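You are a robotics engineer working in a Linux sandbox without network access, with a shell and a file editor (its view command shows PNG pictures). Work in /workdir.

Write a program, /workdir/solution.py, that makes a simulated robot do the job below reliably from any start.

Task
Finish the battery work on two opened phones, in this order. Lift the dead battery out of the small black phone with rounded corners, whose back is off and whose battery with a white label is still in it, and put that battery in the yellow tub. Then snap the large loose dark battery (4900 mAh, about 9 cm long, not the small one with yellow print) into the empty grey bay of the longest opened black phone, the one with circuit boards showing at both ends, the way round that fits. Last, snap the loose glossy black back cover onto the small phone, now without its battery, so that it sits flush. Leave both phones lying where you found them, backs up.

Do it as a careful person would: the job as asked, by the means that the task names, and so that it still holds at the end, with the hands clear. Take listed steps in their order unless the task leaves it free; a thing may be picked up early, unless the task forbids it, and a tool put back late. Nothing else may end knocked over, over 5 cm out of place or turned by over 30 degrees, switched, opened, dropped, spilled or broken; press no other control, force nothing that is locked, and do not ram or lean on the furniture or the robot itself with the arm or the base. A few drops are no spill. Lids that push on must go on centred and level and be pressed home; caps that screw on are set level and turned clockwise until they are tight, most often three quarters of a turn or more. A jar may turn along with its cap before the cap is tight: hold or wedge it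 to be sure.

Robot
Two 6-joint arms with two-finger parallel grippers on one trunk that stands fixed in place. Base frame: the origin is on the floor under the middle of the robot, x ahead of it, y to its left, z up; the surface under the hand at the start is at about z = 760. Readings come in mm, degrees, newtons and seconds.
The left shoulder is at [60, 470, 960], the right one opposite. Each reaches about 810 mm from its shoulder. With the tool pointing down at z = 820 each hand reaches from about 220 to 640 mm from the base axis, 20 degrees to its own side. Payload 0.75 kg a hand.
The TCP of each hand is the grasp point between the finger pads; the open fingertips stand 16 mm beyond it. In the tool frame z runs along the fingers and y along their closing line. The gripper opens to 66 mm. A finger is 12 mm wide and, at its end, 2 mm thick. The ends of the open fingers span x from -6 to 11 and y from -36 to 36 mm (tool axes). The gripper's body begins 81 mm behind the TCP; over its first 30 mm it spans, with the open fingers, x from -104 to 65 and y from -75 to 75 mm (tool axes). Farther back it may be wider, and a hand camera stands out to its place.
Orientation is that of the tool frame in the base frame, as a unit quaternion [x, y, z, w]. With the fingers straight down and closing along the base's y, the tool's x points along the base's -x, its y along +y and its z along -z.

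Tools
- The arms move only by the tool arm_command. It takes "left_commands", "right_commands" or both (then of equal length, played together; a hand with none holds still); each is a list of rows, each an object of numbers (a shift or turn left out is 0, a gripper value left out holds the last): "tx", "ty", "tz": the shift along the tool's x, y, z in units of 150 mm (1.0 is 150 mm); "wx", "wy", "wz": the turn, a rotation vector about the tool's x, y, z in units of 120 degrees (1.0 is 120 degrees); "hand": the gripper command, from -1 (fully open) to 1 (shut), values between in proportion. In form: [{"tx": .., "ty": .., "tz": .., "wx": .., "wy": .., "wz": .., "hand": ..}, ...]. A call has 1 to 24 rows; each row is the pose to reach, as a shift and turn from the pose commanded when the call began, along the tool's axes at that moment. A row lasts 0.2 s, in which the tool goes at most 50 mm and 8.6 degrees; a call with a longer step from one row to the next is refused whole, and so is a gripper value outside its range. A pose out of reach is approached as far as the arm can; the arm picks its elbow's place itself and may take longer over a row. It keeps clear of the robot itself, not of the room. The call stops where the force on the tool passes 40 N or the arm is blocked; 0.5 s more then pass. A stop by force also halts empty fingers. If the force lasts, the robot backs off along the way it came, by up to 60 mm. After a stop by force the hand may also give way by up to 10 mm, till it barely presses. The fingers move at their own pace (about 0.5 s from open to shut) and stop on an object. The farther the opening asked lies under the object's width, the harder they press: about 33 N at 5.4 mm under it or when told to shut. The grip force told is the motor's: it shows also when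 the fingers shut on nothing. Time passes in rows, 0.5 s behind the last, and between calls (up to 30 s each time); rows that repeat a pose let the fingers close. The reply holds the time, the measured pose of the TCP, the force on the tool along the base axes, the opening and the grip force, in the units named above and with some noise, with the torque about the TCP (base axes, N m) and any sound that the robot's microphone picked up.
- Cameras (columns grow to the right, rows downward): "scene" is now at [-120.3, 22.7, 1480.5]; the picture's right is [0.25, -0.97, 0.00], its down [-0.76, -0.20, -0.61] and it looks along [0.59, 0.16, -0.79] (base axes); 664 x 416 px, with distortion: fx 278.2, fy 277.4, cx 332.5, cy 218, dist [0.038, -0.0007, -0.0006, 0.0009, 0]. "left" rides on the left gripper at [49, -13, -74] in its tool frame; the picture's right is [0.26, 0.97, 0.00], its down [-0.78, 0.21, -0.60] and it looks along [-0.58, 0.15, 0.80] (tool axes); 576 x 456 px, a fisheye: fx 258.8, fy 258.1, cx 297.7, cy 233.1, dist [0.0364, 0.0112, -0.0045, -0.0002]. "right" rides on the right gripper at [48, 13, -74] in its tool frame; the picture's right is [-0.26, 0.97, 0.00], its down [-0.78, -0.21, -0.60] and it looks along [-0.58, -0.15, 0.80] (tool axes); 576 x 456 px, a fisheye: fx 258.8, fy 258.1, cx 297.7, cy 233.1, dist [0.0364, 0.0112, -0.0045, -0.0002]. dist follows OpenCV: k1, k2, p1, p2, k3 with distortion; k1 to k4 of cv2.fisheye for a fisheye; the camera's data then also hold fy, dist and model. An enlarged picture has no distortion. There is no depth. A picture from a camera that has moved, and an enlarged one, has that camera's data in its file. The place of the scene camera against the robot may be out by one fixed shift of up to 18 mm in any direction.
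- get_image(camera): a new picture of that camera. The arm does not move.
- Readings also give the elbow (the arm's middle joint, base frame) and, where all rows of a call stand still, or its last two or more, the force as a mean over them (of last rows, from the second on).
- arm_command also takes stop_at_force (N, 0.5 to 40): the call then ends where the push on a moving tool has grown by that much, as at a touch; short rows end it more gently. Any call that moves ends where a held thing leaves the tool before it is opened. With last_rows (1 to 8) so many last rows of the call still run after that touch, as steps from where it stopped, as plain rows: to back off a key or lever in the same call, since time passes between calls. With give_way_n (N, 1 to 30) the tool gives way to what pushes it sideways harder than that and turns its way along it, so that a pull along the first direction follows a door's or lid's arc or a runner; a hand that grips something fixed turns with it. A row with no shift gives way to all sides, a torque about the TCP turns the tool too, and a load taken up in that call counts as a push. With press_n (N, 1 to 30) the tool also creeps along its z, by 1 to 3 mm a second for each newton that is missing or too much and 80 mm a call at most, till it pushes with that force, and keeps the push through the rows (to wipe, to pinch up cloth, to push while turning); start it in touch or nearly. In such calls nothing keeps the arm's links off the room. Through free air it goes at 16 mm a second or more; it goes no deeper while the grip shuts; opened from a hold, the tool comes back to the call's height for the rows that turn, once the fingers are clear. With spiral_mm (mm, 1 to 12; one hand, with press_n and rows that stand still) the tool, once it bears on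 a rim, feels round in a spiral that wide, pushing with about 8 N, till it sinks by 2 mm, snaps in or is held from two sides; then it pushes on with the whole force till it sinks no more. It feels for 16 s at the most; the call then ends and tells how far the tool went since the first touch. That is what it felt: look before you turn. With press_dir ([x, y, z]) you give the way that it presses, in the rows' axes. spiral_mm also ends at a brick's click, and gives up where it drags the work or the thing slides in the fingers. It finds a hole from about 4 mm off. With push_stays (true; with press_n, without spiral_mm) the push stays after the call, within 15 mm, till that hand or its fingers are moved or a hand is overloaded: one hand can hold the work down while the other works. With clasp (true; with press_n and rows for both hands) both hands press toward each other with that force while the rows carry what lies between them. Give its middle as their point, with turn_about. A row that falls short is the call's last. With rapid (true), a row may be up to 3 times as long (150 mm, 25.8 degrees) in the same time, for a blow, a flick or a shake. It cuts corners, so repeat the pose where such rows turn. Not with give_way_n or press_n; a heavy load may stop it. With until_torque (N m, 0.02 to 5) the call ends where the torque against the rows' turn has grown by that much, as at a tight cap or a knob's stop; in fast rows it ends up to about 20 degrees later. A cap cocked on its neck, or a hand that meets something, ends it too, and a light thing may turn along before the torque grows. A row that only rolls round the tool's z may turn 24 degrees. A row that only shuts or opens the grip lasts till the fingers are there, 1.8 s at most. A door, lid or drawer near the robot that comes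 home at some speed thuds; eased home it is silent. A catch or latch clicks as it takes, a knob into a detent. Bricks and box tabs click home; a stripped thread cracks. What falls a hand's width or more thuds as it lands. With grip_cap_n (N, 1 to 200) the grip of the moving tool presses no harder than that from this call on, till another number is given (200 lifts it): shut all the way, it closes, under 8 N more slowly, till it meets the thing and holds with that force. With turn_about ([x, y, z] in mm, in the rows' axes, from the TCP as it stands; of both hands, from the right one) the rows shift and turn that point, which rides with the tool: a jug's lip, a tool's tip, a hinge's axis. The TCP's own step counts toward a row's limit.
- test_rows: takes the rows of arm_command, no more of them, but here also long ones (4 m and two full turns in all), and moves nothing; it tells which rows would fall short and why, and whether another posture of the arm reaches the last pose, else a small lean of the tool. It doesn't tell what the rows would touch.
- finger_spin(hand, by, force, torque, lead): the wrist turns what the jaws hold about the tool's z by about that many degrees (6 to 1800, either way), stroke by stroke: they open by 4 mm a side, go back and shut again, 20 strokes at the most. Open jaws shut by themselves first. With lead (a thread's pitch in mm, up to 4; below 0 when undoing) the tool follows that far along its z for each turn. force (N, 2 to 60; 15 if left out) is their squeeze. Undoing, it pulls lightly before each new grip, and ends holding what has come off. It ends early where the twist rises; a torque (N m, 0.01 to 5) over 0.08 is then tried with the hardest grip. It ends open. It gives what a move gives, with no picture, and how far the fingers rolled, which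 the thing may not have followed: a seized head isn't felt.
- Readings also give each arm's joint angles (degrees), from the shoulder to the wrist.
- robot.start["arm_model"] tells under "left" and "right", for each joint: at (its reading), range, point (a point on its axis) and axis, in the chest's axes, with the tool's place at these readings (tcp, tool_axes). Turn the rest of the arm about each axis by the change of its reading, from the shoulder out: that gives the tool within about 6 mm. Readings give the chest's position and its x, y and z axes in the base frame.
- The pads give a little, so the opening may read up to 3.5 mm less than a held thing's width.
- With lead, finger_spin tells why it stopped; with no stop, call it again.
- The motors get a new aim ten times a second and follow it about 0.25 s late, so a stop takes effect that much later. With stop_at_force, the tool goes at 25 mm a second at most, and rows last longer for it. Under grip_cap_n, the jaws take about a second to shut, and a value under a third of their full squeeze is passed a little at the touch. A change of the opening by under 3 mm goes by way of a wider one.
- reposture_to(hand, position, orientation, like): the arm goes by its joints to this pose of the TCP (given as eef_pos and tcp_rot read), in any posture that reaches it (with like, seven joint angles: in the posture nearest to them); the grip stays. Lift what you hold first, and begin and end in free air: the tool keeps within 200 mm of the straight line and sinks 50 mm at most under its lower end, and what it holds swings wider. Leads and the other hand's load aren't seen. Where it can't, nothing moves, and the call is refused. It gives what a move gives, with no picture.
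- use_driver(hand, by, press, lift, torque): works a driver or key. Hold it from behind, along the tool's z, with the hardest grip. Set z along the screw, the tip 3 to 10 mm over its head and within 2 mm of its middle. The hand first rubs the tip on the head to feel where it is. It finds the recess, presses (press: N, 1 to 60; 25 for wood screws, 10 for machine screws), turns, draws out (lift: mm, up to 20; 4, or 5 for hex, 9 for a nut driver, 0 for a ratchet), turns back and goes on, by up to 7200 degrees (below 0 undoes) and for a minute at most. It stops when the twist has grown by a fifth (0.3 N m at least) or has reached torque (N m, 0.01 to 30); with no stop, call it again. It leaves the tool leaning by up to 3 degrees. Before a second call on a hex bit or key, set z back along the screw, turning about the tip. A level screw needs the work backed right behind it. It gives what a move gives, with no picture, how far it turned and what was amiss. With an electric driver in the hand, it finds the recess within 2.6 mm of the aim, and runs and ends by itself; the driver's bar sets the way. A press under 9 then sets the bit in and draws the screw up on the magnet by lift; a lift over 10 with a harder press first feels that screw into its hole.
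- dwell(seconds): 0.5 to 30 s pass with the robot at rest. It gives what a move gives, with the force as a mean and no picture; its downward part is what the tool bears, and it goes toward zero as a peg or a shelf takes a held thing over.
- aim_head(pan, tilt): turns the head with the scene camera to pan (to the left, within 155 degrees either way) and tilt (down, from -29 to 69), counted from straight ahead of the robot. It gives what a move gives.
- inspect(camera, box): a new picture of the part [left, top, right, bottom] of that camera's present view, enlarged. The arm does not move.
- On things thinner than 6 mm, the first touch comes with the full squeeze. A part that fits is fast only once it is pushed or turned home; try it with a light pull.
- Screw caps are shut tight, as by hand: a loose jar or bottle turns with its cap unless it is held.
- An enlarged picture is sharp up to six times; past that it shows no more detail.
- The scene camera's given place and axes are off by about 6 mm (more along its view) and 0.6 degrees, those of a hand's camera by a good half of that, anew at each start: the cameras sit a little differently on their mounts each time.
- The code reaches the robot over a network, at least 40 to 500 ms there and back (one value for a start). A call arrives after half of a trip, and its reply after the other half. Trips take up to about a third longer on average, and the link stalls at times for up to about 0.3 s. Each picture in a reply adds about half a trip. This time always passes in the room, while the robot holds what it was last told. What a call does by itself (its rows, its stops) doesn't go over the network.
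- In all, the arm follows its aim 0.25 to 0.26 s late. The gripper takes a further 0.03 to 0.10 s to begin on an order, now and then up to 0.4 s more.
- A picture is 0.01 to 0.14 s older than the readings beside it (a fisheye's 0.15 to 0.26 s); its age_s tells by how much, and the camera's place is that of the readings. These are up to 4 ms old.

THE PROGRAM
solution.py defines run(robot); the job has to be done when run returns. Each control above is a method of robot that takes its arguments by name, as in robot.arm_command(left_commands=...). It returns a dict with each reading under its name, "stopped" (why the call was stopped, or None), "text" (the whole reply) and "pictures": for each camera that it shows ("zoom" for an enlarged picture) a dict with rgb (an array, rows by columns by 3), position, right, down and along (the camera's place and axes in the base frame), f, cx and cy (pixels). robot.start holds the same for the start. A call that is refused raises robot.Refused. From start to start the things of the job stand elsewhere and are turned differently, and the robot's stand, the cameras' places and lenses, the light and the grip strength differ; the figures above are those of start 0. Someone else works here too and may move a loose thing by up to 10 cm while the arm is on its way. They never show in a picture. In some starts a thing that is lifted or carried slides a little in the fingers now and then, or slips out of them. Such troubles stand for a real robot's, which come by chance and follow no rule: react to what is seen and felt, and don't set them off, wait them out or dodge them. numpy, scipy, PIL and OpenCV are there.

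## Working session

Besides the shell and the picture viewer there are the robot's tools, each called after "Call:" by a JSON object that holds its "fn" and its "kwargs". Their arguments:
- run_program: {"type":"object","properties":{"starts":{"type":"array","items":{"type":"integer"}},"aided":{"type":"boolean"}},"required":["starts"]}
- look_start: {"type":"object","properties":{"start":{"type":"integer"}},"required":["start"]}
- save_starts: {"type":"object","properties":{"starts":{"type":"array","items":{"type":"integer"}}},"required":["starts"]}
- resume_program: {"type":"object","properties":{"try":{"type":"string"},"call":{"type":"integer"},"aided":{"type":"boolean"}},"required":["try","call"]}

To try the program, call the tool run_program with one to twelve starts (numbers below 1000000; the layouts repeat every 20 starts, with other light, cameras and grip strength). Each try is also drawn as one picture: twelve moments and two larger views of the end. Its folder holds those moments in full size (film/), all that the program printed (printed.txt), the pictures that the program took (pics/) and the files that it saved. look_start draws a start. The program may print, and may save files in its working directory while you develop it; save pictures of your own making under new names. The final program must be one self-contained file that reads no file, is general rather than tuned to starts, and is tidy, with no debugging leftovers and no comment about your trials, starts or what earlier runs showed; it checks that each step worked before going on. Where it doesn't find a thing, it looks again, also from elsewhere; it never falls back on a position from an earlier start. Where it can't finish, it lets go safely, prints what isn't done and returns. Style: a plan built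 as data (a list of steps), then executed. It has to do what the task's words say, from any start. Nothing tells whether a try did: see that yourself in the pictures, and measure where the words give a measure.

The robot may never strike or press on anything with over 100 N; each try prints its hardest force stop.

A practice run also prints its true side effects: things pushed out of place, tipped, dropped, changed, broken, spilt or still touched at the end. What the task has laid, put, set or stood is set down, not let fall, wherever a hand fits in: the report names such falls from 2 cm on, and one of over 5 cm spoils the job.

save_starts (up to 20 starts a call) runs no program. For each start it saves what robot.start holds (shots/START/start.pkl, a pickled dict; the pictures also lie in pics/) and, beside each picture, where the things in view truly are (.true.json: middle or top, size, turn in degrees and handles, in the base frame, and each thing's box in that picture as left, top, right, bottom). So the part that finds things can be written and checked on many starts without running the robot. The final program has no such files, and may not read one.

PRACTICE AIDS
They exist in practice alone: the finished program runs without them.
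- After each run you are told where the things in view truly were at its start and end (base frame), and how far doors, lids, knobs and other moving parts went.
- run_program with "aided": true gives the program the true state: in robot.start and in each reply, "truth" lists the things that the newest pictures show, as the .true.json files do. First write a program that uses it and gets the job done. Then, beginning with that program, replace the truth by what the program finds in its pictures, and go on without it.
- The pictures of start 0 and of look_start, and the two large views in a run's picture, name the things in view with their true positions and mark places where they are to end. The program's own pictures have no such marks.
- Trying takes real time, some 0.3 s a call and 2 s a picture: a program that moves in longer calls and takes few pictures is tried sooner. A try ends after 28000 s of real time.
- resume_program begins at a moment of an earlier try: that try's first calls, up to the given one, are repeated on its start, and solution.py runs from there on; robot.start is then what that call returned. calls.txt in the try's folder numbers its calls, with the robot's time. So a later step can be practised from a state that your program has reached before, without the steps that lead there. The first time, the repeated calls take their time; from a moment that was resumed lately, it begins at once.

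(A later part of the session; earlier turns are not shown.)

```bash
cd /workdir; cat src/a_head.py src/f_work.py; cat dev_solution.py; cat dev.py; cat ed.py
```

```text
"""Battery work on two opened phones."""
import re
from copy import copy
from dataclasses import dataclass, replace
from itertools import cycle, pairwise, product

import cv2
import numpy as np
from numpy.linalg import inv, norm
from scipy import fft
from scipy.spatial.transform import Rotation

TABLE_Z = 760.0
ATTEMPTS = 12       # at each step of the plan


class Trouble(Exception):
    """A step did not go as planned."""


class Link:
    """The robot's controls. `catch` tells if one was last heard to take ("snap") or to let go ("pop")."""

    def __init__(self, robot):
        self.robot, self.start, self.catch = robot, robot.start, None

    def call(self, control, **arguments):
        try:
            reply = getattr(self.robot, control)(**arguments)
        except self.robot.Refused as refusal:
            raise Trouble(refusal) from refusal
        self.catch = [self.catch, *re.findall("snap|pop", str(reply.get("heard")))][-1]
        return reply

    def picture(self, camera, box):
        return self.call("inspect", camera=camera, box=box)["pictures"]["zoom"]


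# ---------------------------------------------------------------- poses (4 x 4, mm, degrees)

def pose(position=(0, 0, 0), turn=(0, 0, 0)):
    """The pose with this position and rotation vector."""
    matrix = np.eye(4)
    matrix[:3, :3] = Rotation.from_rotvec(turn, degrees=True).as_matrix()
    matrix[:3, 3] = position
    return matrix


def flat(x, y, z, yaw):
    return pose((x, y, z), (0, 0, yaw))


def turn_of(matrix):
    return Rotation.from_matrix(matrix[:3, :3]).as_rotvec(degrees=True)


def yaw_of(matrix):
    return np.degrees(np.arctan2(matrix[1, 0], matrix[0, 0]))


def moved(matrix, step):
    """A pose shifted by step[:3] and turned on the spot by step[3:], both in the outer axes."""
    result = pose(turn=step[3:]) @ matrix
    result[:3, 3] = matrix[:3, 3] + step[:3]
    return result


def raised(matrix, height):
    return pose((0, 0, height)) @ matrix


def gap(goal, now):
    """The step that moved() needs to bring now to goal."""
    return np.r_[goal[:3, 3] - now[:3, 3], turn_of(goal[:3, :3] @ now[:3, :3].T)]


def carry(matrix, points):
    return points @ matrix[:3, :3].T + matrix[:3, 3]


def unit(vectors):
    return vectors / (norm(vectors, axis=-1, keepdims=True) + 1e-12)


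# ---------------------------------------------------------------- looking and moving

AREA = (130, 660, -560, 400)                        # where things are sought: x from, x to, y from, y to
GAZES = [(-4, 54), (6, 54), (-14, 54), (-4, 47)]    # the head's pan and tilt
HAND_BOX = {"left": [140, 10, 470, 310], "right": [125, 10, 455, 310]}
WIDE_BOX = [0, 0, 576, 456]
SURE, FAIR = 0.75, 0.58                             # shares of a thing's edges that a picture bears out


def around(at, radius=170):
    return at[0, 3] - radius, at[0, 3] + radius, at[1, 3] - radius, at[1, 3] + radius


class Cell:
    """The robot at its bench, and what it knows of the things there."""

    def __init__(self, robot):
        self.link = Link(robot)
        self.arms = [Arm(self.link, "left"), Arm(self.link, "right")]
        self.things = [TUB, DEAD_BATTERY, UPTURNED_BATTERY, LONG_PHONE, SMALL_PHONE, NEW_BATTERY, COVER]
        self.places = {}                    # where each was last seen or left
        self.lost = set(self.things)
        self.gazes = cycle(GAZES)
        self.head_error = self.first_view = self.bench = self.middle = None

    def others(self, *these):
        """The things on the bench but these, with their places."""
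        these += tuple(arm.load for arm in self.arms)
        return [(thing, at) for thing, at in self.places.items() if thing not in these]

    def solids(self, *these):
        return [thing.corners(at, 3) for thing, at in self.others(*these)]

    def in_tub(self, at):
        return TUB in self.places and TUB.beside(self.places[TUB], at[:3, 3]) < 0

    def lose(self, *things):
        self.places = {thing: at for thing, at in self.places.items() if thing not in things}
        self.lost.update(things)

    def finish_with(self, *things):
        self.lose(*things)
        self.things = [thing for thing in self.things if thing not in things]

    def uncovered(self, view, thing):
        """The view, blind where what stands higher may hide a thing."""
        own = self.places[thing]

        def hides(other, at):
            return not self.in_tub(own) if other is TUB else at[2, 3] > own[2, 3] + 2.5 and thing is not TUB

        return view.without([other.corners(at, 1) for other, at in self.others(thing, *self.lost) if hides(other, at)])

    def candidates(self, view, thing, area):
        """Where a thing may lie. One without print must show a bare face, in an outline that was not there at first."""
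        if thing is not UPTURNED_BATTERY:
            return search(view, thing.edges, area)
        view = view.without([other.corners(at, 1) for other, at in self.others() if other in (TUB, COVER)])

        def bare_and_new(at):
            pixels = view.project(carry(at, np.mgrid[-16:17, -22:23, 4:5].T[0]))
            face, shown = np.log(sample(view.rgb, pixels).mean(2) + 30), view.shows(pixels)
            detail = face - blur(face * shown, 3) / (blur(1.0 * shown, 3) + 1e-6)
            return shown.mean() > 0.6 and detail[shown].std() < 0.04 and fit(self.first_view, thing.edges, at)[1] < 0.5

        return [at for at in search(view, thing.edges, area, count=100) if bare_and_new(at)][:16]

    def locate(self, view, thing, area=None):
        """Notes where the view shows a thing: near its last place, or else anywhere in `area`. Tells if it does."""
        place, score = None, 0
        if thing in self.places:
            near = [self.places[thing] @ pose((x, y, 0)) for x, y in product((0, -2.5, 2.5), repeat=2)]
            place, score = self.resting(self.uncovered(view, thing), thing, near)
        for part in (view.without(self.solids(thing, *self.lost)), view) if area else ():
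            if score < SURE and (guesses := self.candidates(part, thing, area)):
                elsewhere, merit = self.resting(part, thing, guesses)
                if merit * (0.7 + 0.3 * part.share(thing.edges, elsewhere)) > max(thing.proof, score + 0.05):
                    place, score = elsewhere, merit
        if score >= FAIR:
            self.places[thing] = place
            self.lost.discard(thing)
        return score >= FAIR

    def under(self, thing, at):
        """What a loose part lies on or in, wholly or partly, each with how far outside it the part's middle is."""
        return {other: other.beside(place, at[:3, 3]) for other, place in self.others(thing)
                if not thing.floors and other.floors and other.beside(place, thing.footprint(at)).min() < 0}

    def resting(self, view, thing, guesses):
        """The best pose near the guesses: level, or tilted where it lies partly on another thing."""
        def floors(at):
            return next((other.floors for other, beside in self.under(thing, at).items() if beside < 0), (0,))

        level = ranked(fit(view, thing.edges, view.laid(guess, z)) for guess in guesses for z in floors(guess))
        if self.under(thing, level[0][0]):
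            starts = [guesses[0]] + [at for at, _ in level[:12:2]]
            at, score = best_of(fit(view, thing.edges, at, PROPPED, (8, 6, 4, 3, 2, 2)) for at in starts)
            if score > level[0][1] + 0.12 and -3 < thing.corners(at)[:, 2].min() - TABLE_Z < 7.5:
                return at, score
        return level[0]

    def turn_head(self):
        pan, tilt = next(self.gazes)
        self.link.call("aim_head", pan=pan, tilt=tilt)

    def panorama(self):
        """A sharp picture of the whole bench from the scene camera."""
        whole = self.link.call("get_image", camera="scene")["pictures"]["scene"]
        size = np.array(whole["rgb"].shape[1::-1]) * whole["f"] / 1500
        tiles = []
        for place in product((-0.85, 0, 0.85), (-0.42, 0.42)):
            middle = (whole["cx"], whole["cy"]) + size * place
            box = np.r_[middle - size / 2, middle + size / 2].round().astype(int).tolist()
            tiles.append(self.link.picture("scene", box))
        return View(stitch(tiles))

    def survey(self):
        """Finds the things from the head, and maps the bench between them."""
        view = self.panorama()
        if self.head_error is None:
            self.calibrate_head(view)
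        view.pose = moved(view.told, self.head_error)
        for thing in self.things:
            self.locate(view, thing, AREA)
        self.bench = Bench(view.without(self.solids()))

    def calibrate_head(self, view):
        """Finds the scene camera's true height and tilt from the things that it plainly shows."""
        rough = {thing: best_of(fit(view, thing.edges, view.laid(guess, z))
                                for guess in search(view, thing.edges, AREA) for z in range(-24, 25, 12))
                 for thing in (TUB, LONG_PHONE, SMALL_PHONE, NEW_BATTERY)}
        plain = {thing: at for thing, (at, score) in rough.items() if score > FAIR}
        if len(plain) < 3:
            self.turn_head()
            raise Trouble("the scene camera shows too few of the things")
        rise = np.mean([at[2, 3] for at in plain.values()]) - TABLE_Z
        view.pose = raised(view.pose, -rise)
        self.places = level_camera(view, {thing: view.laid(raised(at, -rise), 0) for thing, at in plain.items()})
        self.head_error, self.first_view = gap(view.pose, view.told), view
        self.middle = flat(min(at[0, 3] for at in self.places.values()), 0, TABLE_Z, 0)

    def calibrate_hand(self, arm):
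        """Finds how a hand's camera truly sits, from the fingertips in its picture."""
        arm.grip(40)
        for lean in (21, 28, 15, 36):
            self.park(arm, lean)
            view = View(self.link.picture(arm.side, [190, 110, 406, 300]))
            at, score = find_fingers(view.posed(arm.mount), arm.opening)
            if score > SURE:
                arm.mount = inv(at) @ arm.mount
                return
        raise Trouble(f"the {arm.side} camera does not show its fingertips")

    def look(self, arm):
        """A picture from a hand. It tells where the hand truly is, and how its load lies in the fingers."""
        def take(box):
            return View(self.link.picture(arm.side, box)).posed(arm.mount).without(finger_solids(arm.opening))

        view = wide = take(HAND_BOX[arm.side])
        if arm.load:
            arm.hold = self.measure_hold(view, arm)
            view, wide = (each.without([arm.load.corners(arm.hold, 1.5)]) for each in (view, take(WIDE_BOX)))
        solids = self.solids()
        for ground, reach in ((wide, 25), (view, 60)):
            camera = arm.tip @ arm.mount
            for distance in (reach, 8):
                camera = self.bench.match_patches(ground.posed(camera).without(solids), distance)
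            camera, area = self.bench.align(ground.posed(camera).without(solids))
            if area > 1500:
                arm.error = gap(camera @ inv(arm.mount), arm.reading)
                break
        return view.posed(arm.tip @ arm.mount)

    @staticmethod
    def measure_hold(view, arm):
        found = fit(view, arm.load.edges, arm.hold, PINCHED)
        if found[1] < SURE:
            slips = product((0, -4, 4, -8, 8, -14, 14), [0], (0, -2), [0], (0, -6, 6, -12, 12, -20, 20), [0])
            found = best_of(fit(view, arm.load.edges, moved(arm.hold, np.array(slip)), PINCHED, (8, 6, 4, 3, 2))
                            for slip in slips)
        if found[1] < 0.5 or arm.opening < 35:
            raise Trouble(f"the {arm.load.name} has slipped in the fingers")
        return found[0]

    def see(self, arm, thing):
        """Measures a thing and what it lies on with a hand's camera. Tells if it is about where it was thought."""
        expected, view = self.places[thing], self.look(arm)
        for other in self.under(thing, expected):
            self.locate(view, other, around(expected) if other.size[0] > thing.size[0] else None)
        if not self.locate(view, thing, around(expected)):
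            self.lost.add(thing)
            raise Trouble(f"the {thing.name} does not show where it was")
        return norm(gap(self.places[thing], expected)) < 6

    def tub_is_filled(self, arm):
        """Tells if the camera of a hand above the tub sees something grey amid the yellow."""
        self.see(arm, TUB)
        view = self.look(arm)
        pixels = view.project(carry(self.places[TUB], np.mgrid[-54:55, -39:40, 60:61].T[0]))
        red, _, blue = sample(blur(view.rgb, 1.5), pixels)[view.shows(pixels)].T + 10
        return np.sum((blue > 0.7 * red) & (red < np.percentile(red, 75))) > 200

    def find(self, *faces):
        """Gives the face that a thing shows. If the head saw none, the hand cameras go over the bench."""
        for arm in self.arms:
            for y, x in product((20, 170, 320), (130, 0)):
                goal = arm.leaning(flat(self.middle[0, 3] + x, np.copysign(y, arm.shoulder[1]), TABLE_Z + 150, 0))
                if self.lost.issuperset(faces) and arm.reaches(goal):
                    arm.move(goal)
                    view = self.look(arm)
                    for face in faces:
                        self.locate(view, face, around(goal, 220))
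            self.park(arm)
        if self.lost.issuperset(faces):
            self.turn_head()
            raise Trouble(f"the {faces[0].name} is not to be seen")
        return next(face for face in faces if face not in self.lost)

    def clearance(self, points, *ignored):
        """How near the points come to the things. One that is lost may be anywhere near its last place."""
        return min(thing.distance(at, points, 100 * (thing in self.lost)) for thing, at in self.others(*ignored))

    @staticmethod
    def bulk(arm):
        """Points on the outside of a hand and its load, in the tip frame."""
        points = hand_points(arm.opening)
        return np.vstack([points, arm.load.footprint(arm.hold)]) if arm.load else points

    def travel(self, arm, goal):
        """Goes to `goal` clear of the things: straight, else round them, else over them."""
        if self.in_tub(arm.tip):
            self.rise(arm)
        start, bulk = arm.tip, self.bulk(arm)
        wanted = min(10, *(self.clearance(carry(end, bulk)) - 1 for end in (start, goal)))
        rows = arm.path(goal, arm.angles)
        midway = moved(arm.forward(rows[len(rows) // 2])[0], arm.error)
        aside = unit(np.cross(gap(goal, start)[:3], (0, 0, 1)))

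        def over(z):
            return [raised(end, z - end[2, 3]) for end in (start, goal) if end[2, 3] < z - 3] + [goal]

        def room(route):
            path = [arm.angles]
            try:
                for stop in route:
                    path += arm.path(stop, path[-1], pace=12)
            except Trouble:
                return -np.inf
            return self.clearance(np.vstack([carry(moved(arm.forward(row)[0], arm.error), bulk) for row in path]))

        routes = [[goal], over(max(start[2, 3], goal[2, 3])),
                  *([pose(aside * side) @ midway, goal] for side in (40, -40, 80, -80)), over(TABLE_Z + 85)]
        for stop in next((route for route in routes if room(route) >= wanted), routes[-1]):
            arm.move(stop)

    @staticmethod
    def rise(arm):
        """Takes a hand straight up, above all the things."""
        if arm.tip[2, 3] < TABLE_Z + 75:
            arm.move(arm.leaning(raised(arm.tip, TABLE_Z + 95 - arm.tip[2, 3])))

    def park(self, arm, lean=21):
        """Takes a hand up and aside, out of the head's view of the bench."""
        goal = pose((330, np.copysign(390, arm.shoulder[1]), TABLE_Z + 280), (0, -lean, 0))
        self.rise(arm)
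        step = gap(goal, arm.tip)
        if norm(step[:3]) > 40 or norm(step[3:]) > 4:
            arm.move(goal)


import sys; sys.path.insert(0,'/workdir')
import dev
def run(robot):
    dev.main(robot)
"""Development harness: logging proxy, checkpoints, overlays."""
import sys,pickle,os,time
import core
from core import *
np.set_printoptions(precision=2,suppress=True,linewidth=220)
NAMES={UPTURNED_BATTERY:'old phone battery',SMALL_PHONE:'black smartphone',DEAD_BATTERY:'old phone battery',TUB:'yellow dead cell tub',LONG_PHONE:'opened smartphone',NEW_BATTERY:'large phone battery',COVER:'black back cover'}
BY={t.name:t for t in NAMES}
class Proxy:
    def __init__(s,robot,n=0):
        s._r=robot;s.start=robot.start;s.Refused=robot.Refused;s.n=n;s.truth={};s.views=[];s.t=0;s.last=None
    def __getattr__(s,k):
        f=getattr(s._r,k)
        def g(**kw):
            r=f(**kw);s.n+=1;s.t=r.get('time_s',s.t);s.last=r
            for t in r.get('truth') or []:s.truth[t['name']]=t
            if r.get('stopped'):print('   STOP',s.n,r['stopped'],{k:r[k] for k in r if k.endswith(('width','finger_force','contact_force'))})
            for l in r['text'].split('\n'):
                if any(w in l.lower() for w in('sound','click','thud','heard','snap')):print('   SOUND',s.n,l,repr(r.get('heard')))
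            return r
        return g
    def tr(s,*things):
        for th in things:
            t=s.truth.get(NAMES[th]);t and print('   TRUE',th.name,t and {k:t[k] for k in t if k in('centre','yaw','tilt','foot_top_z')})
class P(pickle.Pickler):
    def persistent_id(s,o):
        if isinstance(o,Proxy):return 'robot'
        if isinstance(o,Thing):return o.name
def save(w,name):
    P(open(name+'.pkl','wb')).dump((w,w.robot.n));print('CHECKPOINT',name,'call',w.robot.n)
def load(path,robot=None):
    class U(pickle.Unpickler):
        def persistent_load(s,i):return robot if i=='robot' else BY[i]
    w,n=U(open(path,'rb')).load()
    if robot:robot.n=n
    return w
def six(m):return np.r_[m[:3,3],Rotation.from_matrix(m[:3,:3]@flat(0,0,0,-yaw_of(m))[:3,:3]).as_rotvec(degrees=True)[:2],yaw_of(m)]
def overlay(view,items,name=None):
    im=(255*(view.rgb[:,:,::-1].clip(0,255)/255)**.8).astype(np.uint8).copy()
    cv2.drawContours(im,cv2.findContours(view.open,cv2.RETR_LIST,cv2.CHAIN_APPROX_SIMPLE)[0],-1,(255,120,0),1)
    for edges,at in items:
        p,_,miss,w,seen=match_edges(view,edges,at,3)
        for u,m,ww,s in zip(view.project(p),miss,w,seen):
            if s:cv2.circle(im,tuple(np.round(u*16).astype(int)),14,(0,255,0) if abs(m)<.9 and ww>.5 else(0,0,255),-1,cv2.LINE_AA,4)
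    if name:cv2.imwrite(name,im)
    return im
Cell.robot=Arm.robot=property(lambda s:s.link.robot)
def begin(robot):
    sys.stdout=open('out.txt','w',1);os.makedirs('ov',exist_ok=True)
    return Proxy(robot)
def wrap(cls,name):
    old=getattr(cls,name)
    def deco(f):
        setattr(cls,name,lambda *a,**k:f(old,*a,**k))
    return deco
def F(arm):return arm.robot.last[arm.side+'_contact_force'] if arm.side+'_contact_force' in arm.robot.last else ''
@wrap(Arm,'move')
def _(old,s,goal,*a,**k):
    old(s,goal,*a,**k);print(f'  {s.robot.n} t{s.robot.t} move',s.side,six(goal).round(1),'miss',gap(s.tip,goal).round(1),'F',F(s),'w',s.opening,k or '')
@wrap(Arm,'nudge')
def _(old,s,goal):
    old(s,goal);print(f'    {s.robot.n} nudge miss',gap(s.tip,goal).round(1),'F',F(s))
@wrap(Arm,'bear')
def _(old,s,f,**k):
    old(s,f,**k);print(f'  {s.robot.n} bear',f,six(s.tip),'F',F(s))
@wrap(Arm,'grip')
def _(old,s,f):
    old(s,f);print(f'  {s.robot.n} grip',s.side,f,s.opening)
@wrap(Bench,'align')
def _(old,s,v):
    r=old(s,v);Bench.area=r[1];return r
@wrap(Cell,'look')
def _(old,s,arm):
    e=arm.error.copy();t=time.process_time();v=old(s,arm)
    print(f'  {s.robot.n} look',arm.side,'tip',six(arm.tip).round(1),'derr',(arm.error-e).round(1),'area',Bench.area,'cpu %.1f'%(time.process_time()-t),'WEAK'*int(Bench.area<1500));return v
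def record(r,view,thing,at,kind):
    if RECORD:r.views.append(dict(n=r.n,kind=kind,thing=thing.name,at=at,pose=view.pose,f=view.f,centre=view.centre,open=cv2.imencode('.png',view.open)[1],rgb=cv2.imencode('.png',view.rgb.clip(0,255).round().astype(np.uint8))[1]))
def unrecord(d):
    v=View.__new__(View);v.pose=v.told=d['pose'];v.f=d['f'];v.centre=d['centre'];v.open=cv2.imdecode(d['open'],0);v.rgb=cv2.imdecode(d['rgb'],1).astype(np.float32);return v
RECORD=True
_mh=Cell.measure_hold
def mh(view,arm):
    at=arm.hold
    try:
        at=_mh(view,arm);return at
    finally:
        print('     hold',arm.load.name,six(at),'score %.2f'%agreement(view,arm.load.edges,at));overlay(view,[(arm.load.edges,at)],f'ov/{arm.robot.n:03d}_hold.jpg');record(arm.robot,view,arm.load,at,'hold')
Cell.measure_hold=staticmethod(mh)
@wrap(Cell,'resting')
def _(old,s,view,thing,g):
    r=old(s,view,thing,g);s.tried.append((view,*r));return r
@wrap(Cell,'locate')
def _(old,s,view,thing,*a,**k):
    s.tried=[];g=s.places.get(thing);t=time.process_time();ok=old(s,view,thing,*a,**k);scene=view.rgb.shape[1]>800
    if s.tried:
        v,at,sc=max(s.tried,key=lambda x:x[2])
        print('     locate','S' if scene else 'H',thing.name,'ok' if ok else 'NOT FOUND',six(at).round(1),'d','' if g is None else gap(at,g)[[0,1,2,5]].round(1),'scores',[round(float(x[2]),2) for x in s.tried],'seen %.2f'%match_edges(v,thing.edges,at,3)[4].mean(),'cpu %.1f'%(time.process_time()-t))
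        if not scene:overlay(v,[(thing.edges,at)],f'ov/{s.robot.n:03d}_{thing.name.split()[0]}.jpg');record(s.robot,v,thing,at,'ok' if ok else 'no')
    s.tried=[];return ok
@wrap(Cell,'tub_is_filled')
def _(old,s,arm):
    r=old(s,arm);print('  tub filled',r);return r
@wrap(Cell,'panorama')
def _(old,s):
    Cell.pan=old(s);return Cell.pan
@wrap(Cell,'survey')
def _(old,s):
    try:old(s)
    finally:overlay(Cell.pan,[(t.edges,a) for t,a in s.places.items()],f'ov/{s.robot.n:03d}_pan.jpg');print('  head',s.head_error)
def step(name):
    @wrap(core,name)
    def _(old,cell,*a,**k):
        print('>>',name,'call',cell.robot.n)
        if name in('put_in_tub','snap_in','lay_on_seat'):P(open(f'cp{cell.robot.n}.pkl','wb')).dump(((cell,*a),cell.robot.n))
        try:return old(cell,*a,**k)
        finally:
            for x in a:
                if isinstance(x,Job):cell.robot.tr(x.part,x.base)
for n in('pick','lever_out','set_down','lay_on_seat','put_in_tub','snap_in'):step(n)
@wrap(core,'release')
def _(old,cell,arm,place):
    print('  release at',six(inv(place)@arm.tip@arm.hold));return old(cell,arm,place)
@wrap(core,'choose_grasp')
def _(old,*a):
    t=time.process_time();r=old(*a);print('  grasp',r[0].side,six(r[1]),r[2:],'cpu %.1f'%(time.process_time()-t));return r
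def main(robot,f=core.run):
    Cell.tried=[]
    robot=begin(robot)
    try:f(robot)
    except BaseException:
        import traceback;traceback.print_exc(file=sys.stdout);raise
    finally:pickle.dump(robot.views,open('views.pkl','wb'));print('END calls',robot.n,'cpu',time.process_time())
def sub(p,*pairs):
    s=open(p).read()
    for a,b in zip(pairs[::2],pairs[1::2]):
        if isinstance(a,tuple):
            assert s.count(a[0])==1,(a,s.count(a[0]))
            i=s.index(a[0]);j=s.index(a[1],i+1) if a[1] else len(s);s=s[:i]+b+s[j:];continue
        assert s.count(a)==1,(a,s.count(a))
        s=s.replace(a,b)
    open(p,'w').write(s)
```

```bash
cd /workdir; ls runs | tail -12; d=$(ls -d runs/054*188*); grep -n -E "grasp|Trouble|>>|tub|move" $d/out.txt | head -70; cat move_test.py; cat rep.py
```

```text
053_start173
053_start174
053_start175
053_start176
054_start180
054_start181
054_start182
054_start184
054_start186
054_start187
054_start188
054_start199
2:  3 t6.1 move left [ 330.  390. 1040.    0.  -21.    0.] miss [-1.2 -0.4  3.8 -0.4  0.   0.1] F [-4.3, 3.0, -3.0] w 40.0 
4:  6 t11.5 move right [ 330. -390. 1040.    0.  -21.    0.] miss [-1.4  0.2  3.5  0.3  0.3 -0.1] F [-0.5, 1.9, 3.8] w 40.0 
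6:>> put_in_tub call 7
7:     locate S yellow tub ok [369.7 -36.  760.   -0.    0.   90.1] d [-0.  0. -0.  0.] scores [0.98] seen 1.00 cpu 0.1
15:>> pick call 14
16:  grasp left [ 0.  0.  0.  0.  0. 90.] (42, np.True_) cpu 0.2
18:  16 t31.4 move left [397.5 103.7 869.2  -0.   -0.   -0.1] miss [-3.3  0.7 -9.   0.9  0.9 -0.1] F [-2.9, 2.9, -1.6] w 52.9 
22:  grasp left [ 0.  0.  0.  0.  0. 90.] (42, np.True_) cpu 0.2
23:  18 t34.9 move left [397.2 104.1 791.2   0.    0.    0.2] miss [ 0.4  1.5 -0.4  0.2  0.  -0. ] F [-1.9, 0.5, -2.4] w 52.9 
27:  20 t37.6 move left [397.5 103.9 773.4   0.    0.    0.1] miss [ 0.5  0.9 -0.9  0.2 -0.1 -0. ] F [-3.5, 5.3, -1.7] w 52.9 
29:  22 t42.6 move left [397.5 103.9 762.7   0.    0.    0.1] miss [-0.3  0.2  2.2 -0.2 -0.2 -0.3] F [-1.5, 2.1, 1.2] w 53.2 {'free': False, 'pace': 1.2}
35:>> lever_out call 24
36:  25 t47.0 move left [396.9 103.7 772.2  -0.3  10.   -0.3] miss [-1.1  0.6  0.3 -0.1 -0.1 -0.2] F [-6.7, 5.7, -1.3] w 40.9 {'free': False}
38:  27 t49.9 move left [396.7 103.7 789.1  -0.3   0.   -0.3] miss [-0.8  0.9 -4.9  0.   0.3 -0.1] F [11.9, -11.5, -2.9] w 40.9 
40:   TRUE yellow tub {'centre': [370.0, -40.0, 790.0], 'yaw': -90.0, 'tilt': 0, 'foot_top_z': [760.0, 820.0]}
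41:Trouble: FAKE yellow tub [-36.  67.]
42:  28 t53.0 move left [396.  104.6 854.8  -0.3   0.3  -0.4] miss [-0.4  0.8 -0.8  0.2 -0.   0. ] F [-1.3, 1.6, -2.9] w 40.9 
43:  29 t56.5 move left [ 404.5 -121.1  854.8  -27.7  -18.     2.9] miss [ 0.1 -0.8  0.4 -0.   0.  -0.1] F [-2.2, 4.0, -0.3] w 40.9 
46:     locate H yellow tub NOT FOUND [370.2 -36.  760.    0.   -0.   90.1] d [-35.2  67.1   0.    1.7] scores [0.06, 0.53, 0.53] seen 0.27 cpu 0.8
48:   TRUE yellow tub {'centre': [370.0, -40.0, 790.0], 'yaw': -90.0, 'tilt': 0, 'foot_top_z': [760.0, 820.0]}
49:Trouble: the yellow tub does not show where it was
51:>> set_down call 32
52:  33 t63.4 move left [396.3 183.8 852.6   0.   -0.2  -5.9] miss [-0.4 -0.2  0.8 -0.1 -0.1  0.2] F [6.4, -4.7, -0.8] w 40.9 
53:  34 t66.0 move left [396.3 183.8 789.7   0.   -0.2  -5.9] miss [-0.5  0.9  2.8 -0.1 -0.1  0. ] F [-4.3, 3.7, -2.4] w 40.9 
54:  35 t68.2 move left [396.3 183.8 770.7   0.   -0.2  -5.9] miss [-1.2  1.   0.7  0.  -0.  -0.2] F [-0.9, 0.5, -0.5] w 40.9 
55:  36 t72.0 move left [396.3 183.8 759.2   0.   -0.2  -5.9] miss [-0.3  0.1 -1.1  0.1  0.  -0.1] F [-2.7, 1.9, -3.0] w 40.9 {'free': False, 'pace': 1.2}
58:  38 t76.2 move left [396.2 183.9 855.    0.1  -0.2  -6. ] miss [ 1.7 -1.2  0.9 -0.1 -0.2  0.1] F [5.3, -3.5, 0.8] w 47.9 
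59:  39 t80.0 move left [ 330.  390. 1040.    0.  -21.    0.] miss [ 0.5  0.1  7.6 -0.6 -0.9 -0.5] F [3.7, 0.8, 7.1] w 47.9 
60:>> put_in_tub call 39
61:     locate S yellow tub ok [369.7 -36.  760.   -0.    0.   90.1] d [-35.7  67.1  -0.    1.6] scores [0.24, 0.98] seen 1.00 cpu 1.3
70:  48 t93.9 move right [369.7 -36.  860.    0.    0.    0. ] miss [ -4.1  -0.8 -10.7  -1.    0.8   0.2] F [-4.0, -6.4, -2.4] w 66.1 
72:     locate H yellow tub ok [ 397.5 -129.4  760.    -0.     0.    89.8] d [ 27.9 -93.4  -0.   -0.3] scores [0.24, 1.0] seen 0.58 cpu 0.5
74:  tub filled False
75:  51 t100.2 move right [ 330. -390. 1040.    0.  -21.    0.] miss [ 0.9 -1.6  4.3  0.7 -0.7 -0. ] F [0.5, -0.7, -1.5] w 66.1 
76:>> pick call 51
77:  grasp left [ 0.    8.25  0.    0.    0.   90.  ] (42, np.True_) cpu 0.3
79:  53 t105.8 move left [407.3 187.1 865.   -0.   -0.   -7.1] miss [-2.5 -1.2 -7.3  0.7  0.6  0.2] F [-0.4, 1.4, -2.2] w 52.9 
82:  grasp left [  0.   0.   0.   0.   0. -90.] (42, np.True_) cpu 0.3
83:  56 t116.1 move left [399.2 188.2 786.    0.    0.  172.8] miss [-1.  -0.6 -0.3 -0.2 -0.   0.2] F [0.9, -1.2, -3.4] w 52.9 
86:  58 t118.6 move left [399.1 188.1 769.2  -0.   -0.  172.8] miss [-0.2 -1.   1.9 -0.1 -0.2  0.1] F [-2.9, 0.7, -3.0] w 52.9 
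88:  60 t123.6 move left [399.1 188.1 758.5  -0.   -0.  172.8] miss [ 1.4 -0.5  1.6 -0.2 -0.4 -0.1] F [1.2, -0.6, 0.5] w 52.9 {'free': False, 'pace': 1.2}
92:  63 t128.0 move left [400.1 187.  784.7  -0.3  -0.3 172.6] miss [ 0.4  0.2 -0.1 -0.  -0.2  0.1] F [-3.1, 2.1, -2.7] w 40.9 
94:   TRUE yellow tub {'centre': [398.0, -133.0, 790.0], 'yaw': -90.0, 'tilt': 0, 'foot_top_z': [760.0, 820.0]}
96:   TRUE yellow tub {'centre': [398.0, -133.0, 790.0], 'yaw': -90.0, 'tilt': 0, 'foot_top_z': [760.0, 820.0]}
97:Trouble: the tub is out of reach
99:>> set_down call 64
100:  65 t131.1 move left [400.2 188.  789.7   0.    0.  172.6] miss [ 0.3 -0.5  1.2 -0.1 -0.   0. ] F [3.9, -1.6, -0.7] w 40.9 
101:  66 t133.1 move left [400.2 188.  770.7   0.    0.  172.6] miss [-0.5 -0.3  0.2 -0.2  0.  -0. ] F [-2.9, 1.6, -2.8] w 40.9 
102:  67 t136.6 move left [400.2 188.  759.2   0.    0.  172.6] miss [ 1.  -0.7  1.4 -0.2 -0.2 -0.1] F [0.0, 0.0, -2.3] w 40.9 {'free': False, 'pace': 1.2}
105:  69 t140.8 move left [401.2 186.9 855.   -0.3  -0.1 172.4] miss [ 1.   0.5  1.  -0.  -0.1 -0.1] F [-0.2, -0.2, -1.1] w 47.9 
106:  71 t150.6 move left [ 330.  390. 1040.    0.  -21.    0.] miss [ 1.1 -0.3  6.1 -0.7 -0.9 -0.1] F [-0.9, 1.4, -0.7] w 47.9 
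107:>> put_in_tub call 71
108:     locate S yellow tub ok [ 397.5 -129.4  760.     0.    -0.    89.8] d [-0.   0.   0.   0.1] scores [1.0] seen 1.00 cpu 0.1
117:  80 t161.8 move right [ 397.5 -129.4  860.     0.     0.     0. ] miss [-8.2  2.4 -4.  -0.8  0.8 -0.2] F [-8.9, -8.8, -3.1] w 66.1 
119:     locate H yellow tub ok [ 397.7 -129.4  760.    -0.     0.    89.7] d [ 0.1 -0.  -0.  -0.1] scores [0.98] seen 0.77 cpu 0.1
121:  tub filled False
122:  83 t167.0 move right [ 330. -390. 1040.    0.  -21.    0.] miss [ 1.4 -1.9  2.1  0.2 -0.3  0.2] F [4.2, 2.4, 5.3] w 66.1 
123:>> pick call 83
124:  grasp left [ 0.    8.25  0.    0.    0.   90.  ] (42, np.True_) cpu 0.3
126:  85 t172.3 move left [408.1 185.9 865.   -0.   -0.   -7.3] miss [-4.3  0.8 -8.4  1.   0.9  0.2] F [5.6, -4.0, -1.5] w 52.9 
129:  grasp left [  0.   0.   0.   0.   0. -90.] (42, np.True_) cpu 0.3
130:  88 t183.0 move left [399.9 187.  786.    0.    0.  172.6] miss [-0.3 -0.6  1.5 -0.2  0.  -0.3] F [-6.0, 3.1, -1.6] w 52.9 
133:  90 t185.4 move left [399.8 186.9 769.2  -0.   -0.  172.6] miss [-0.1  0.3  1.1 -0.  -0.1  0. ] F [-5.5, 6.0, -2.3] w 52.9 
134:  91 t188.9 move left [399.8 186.9 758.5  -0.   -0.  172.6] miss [ 0.6 -0.8  1.4 -0.2 -0.2  0. ] F [-1.5, 1.8, 0.4] w 52.9 {'free': False, 'pace': 1.2}
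138:  94 t192.9 move left [400.3 185.9 784.6  -0.3  -0.1 172.3] miss [-0.5  0.2 -0.8  0.   0.1 -0. ] F [1.9, -1.0, -2.1] w 40.9 
140:   TRUE yellow tub {'centre': [398.0, -133.0, 790.0], 'yaw': -90.0, 'tilt': 0, 'foot_top_z': [760.0, 820.0]}
141:  95 t195.7 move left [399.8 186.1 856.4  -0.3   0.1 172.2] miss [ 0.5 -0.3  0.5 -0.1  0.   0.4] F [1.5, -0.6, -1.1] w 40.9 
142:  96 t200.0 move left [ 404.2 -141.9  856.4  -31.6  -19.2  138.4] miss [ 1.3  2.3 -6.8  0.5  0.2  0.1] F [1.8, -3.4, 0.7] w 40.9 
145:     locate H yellow tub ok [ 398.1 -129.5  760.     0.     0.    89.7] d [ 0.5 -0.1  0.  -0. ] scores [0.94] seen 0.38 cpu 0.1
147:   TRUE yellow tub {'centre': [398.0, -133.0, 790.0], 'yaw': -90.0, 'tilt': 0, 'foot_top_z': [760.0, 820.0]}
"""Practice only: makes the program believe that a base lies elsewhere, as if it had been moved."""
import dev, core, numpy as np
from core import *
rng=None;DONE=set()
def fake(cell,thing):
    if thing in DONE:return
    DONE.add(thing)
    for _ in range(200):
        a,r=rng.uniform(0,2*np.pi),rng.uniform(50,100)
        at=moved(cell.places[thing],np.array([r*np.cos(a),r*np.sin(a),0,0,0,rng.uniform(-4,4)]))
        if at[0,3]<500 and at[0,3]>240 and cell.clearance(thing.footprint(at),thing)>5:break
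    print('Trouble: FAKE',thing.name,gap(cell.places[thing],at)[:2].round());cell.places[thing]=at
@dev.wrap(core,'lay_on_seat')
def _(old,cell,arm,job):
    fake(cell,job.base);return old(cell,arm,job)
@dev.wrap(core,'lay_in_tub')
def _(old,cell,arm):
    fake(cell,TUB);return old(cell,arm)
@dev.wrap(core,'pick')
def _(old,cell,job):
    if job.base is not TUB:fake(cell,job.part)
    return old(cell,job)
def run(robot):
    global rng
    rng=np.random.default_rng(int(abs(sum(robot.start['left_eef_pos']))*10))
    dev.main(robot)
"""Short report of dev runs."""
import sys,re,glob
for n in sys.argv[1:]:
  for d in sorted(glob.glob(f'runs/{n}*_start*')):
    L=open(d+'/out.txt').read().splitlines();o=[]
    for l in L:
        l=re.sub(' +',' ',l.strip())
        if l.startswith(('Trouble','Not done','Traceback','END')) or 'Error' in l:o.append(l[:110])
        elif l.startswith('Done'):o.append('DONE')
        elif l.startswith('SOUND'):o.append(l.split()[1]+l.split()[-1])
        elif l.startswith('STOP'):o.append('STOP'+l.split()[1])
        elif l.startswith('>> set_down'):o.append('set_down')
        elif 'WEAK' in l:o.append('WEAK'+l.split()[0])
        elif l.startswith('grasp') and not re.search(r'\[ ?0\. 0\. 0\. 0\. 0\. -?90\.\]',l):o.append(l[:l.index(']')+1])
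        elif l.startswith('locate'):
            sc=max(eval(re.search(r'scores (\[.*?\])',l)[1]));seen=float(re.search(r'seen (\S+)',l)[1]);nm=' '.join(l.split()[1:3])
            m=re.search(r' d \[(.*?)\]',l);dd=[float(x) for x in m[1].split()] if m else [0]
            if 'NOT FOUND' in l:
                if seen>.3:o.append(f'NF {nm} {sc}/{seen}')
            elif max(map(abs,dd))>4.7:o.append(f'MOVED {nm} {dd} {sc}')
            elif sc<.68 and seen>.4:o.append(f'low {nm} {sc}')
        elif l.startswith('hold') and float(l.split()[-1])<.68:o.append('lowhold '+l.split()[1]+l.split()[-1])
    t=' | '.join(o);t=re.sub(r'STOP(\d+) \| Trouble: stopped in row \d+ \((\w+) hand\): the held thing left[^|]*',r'SLIP\1 ',t)
    t=re.sub(r'(NF H [^|]*\| ){3,}','NF... | ',t);print(d[5:],t[:2500])
```

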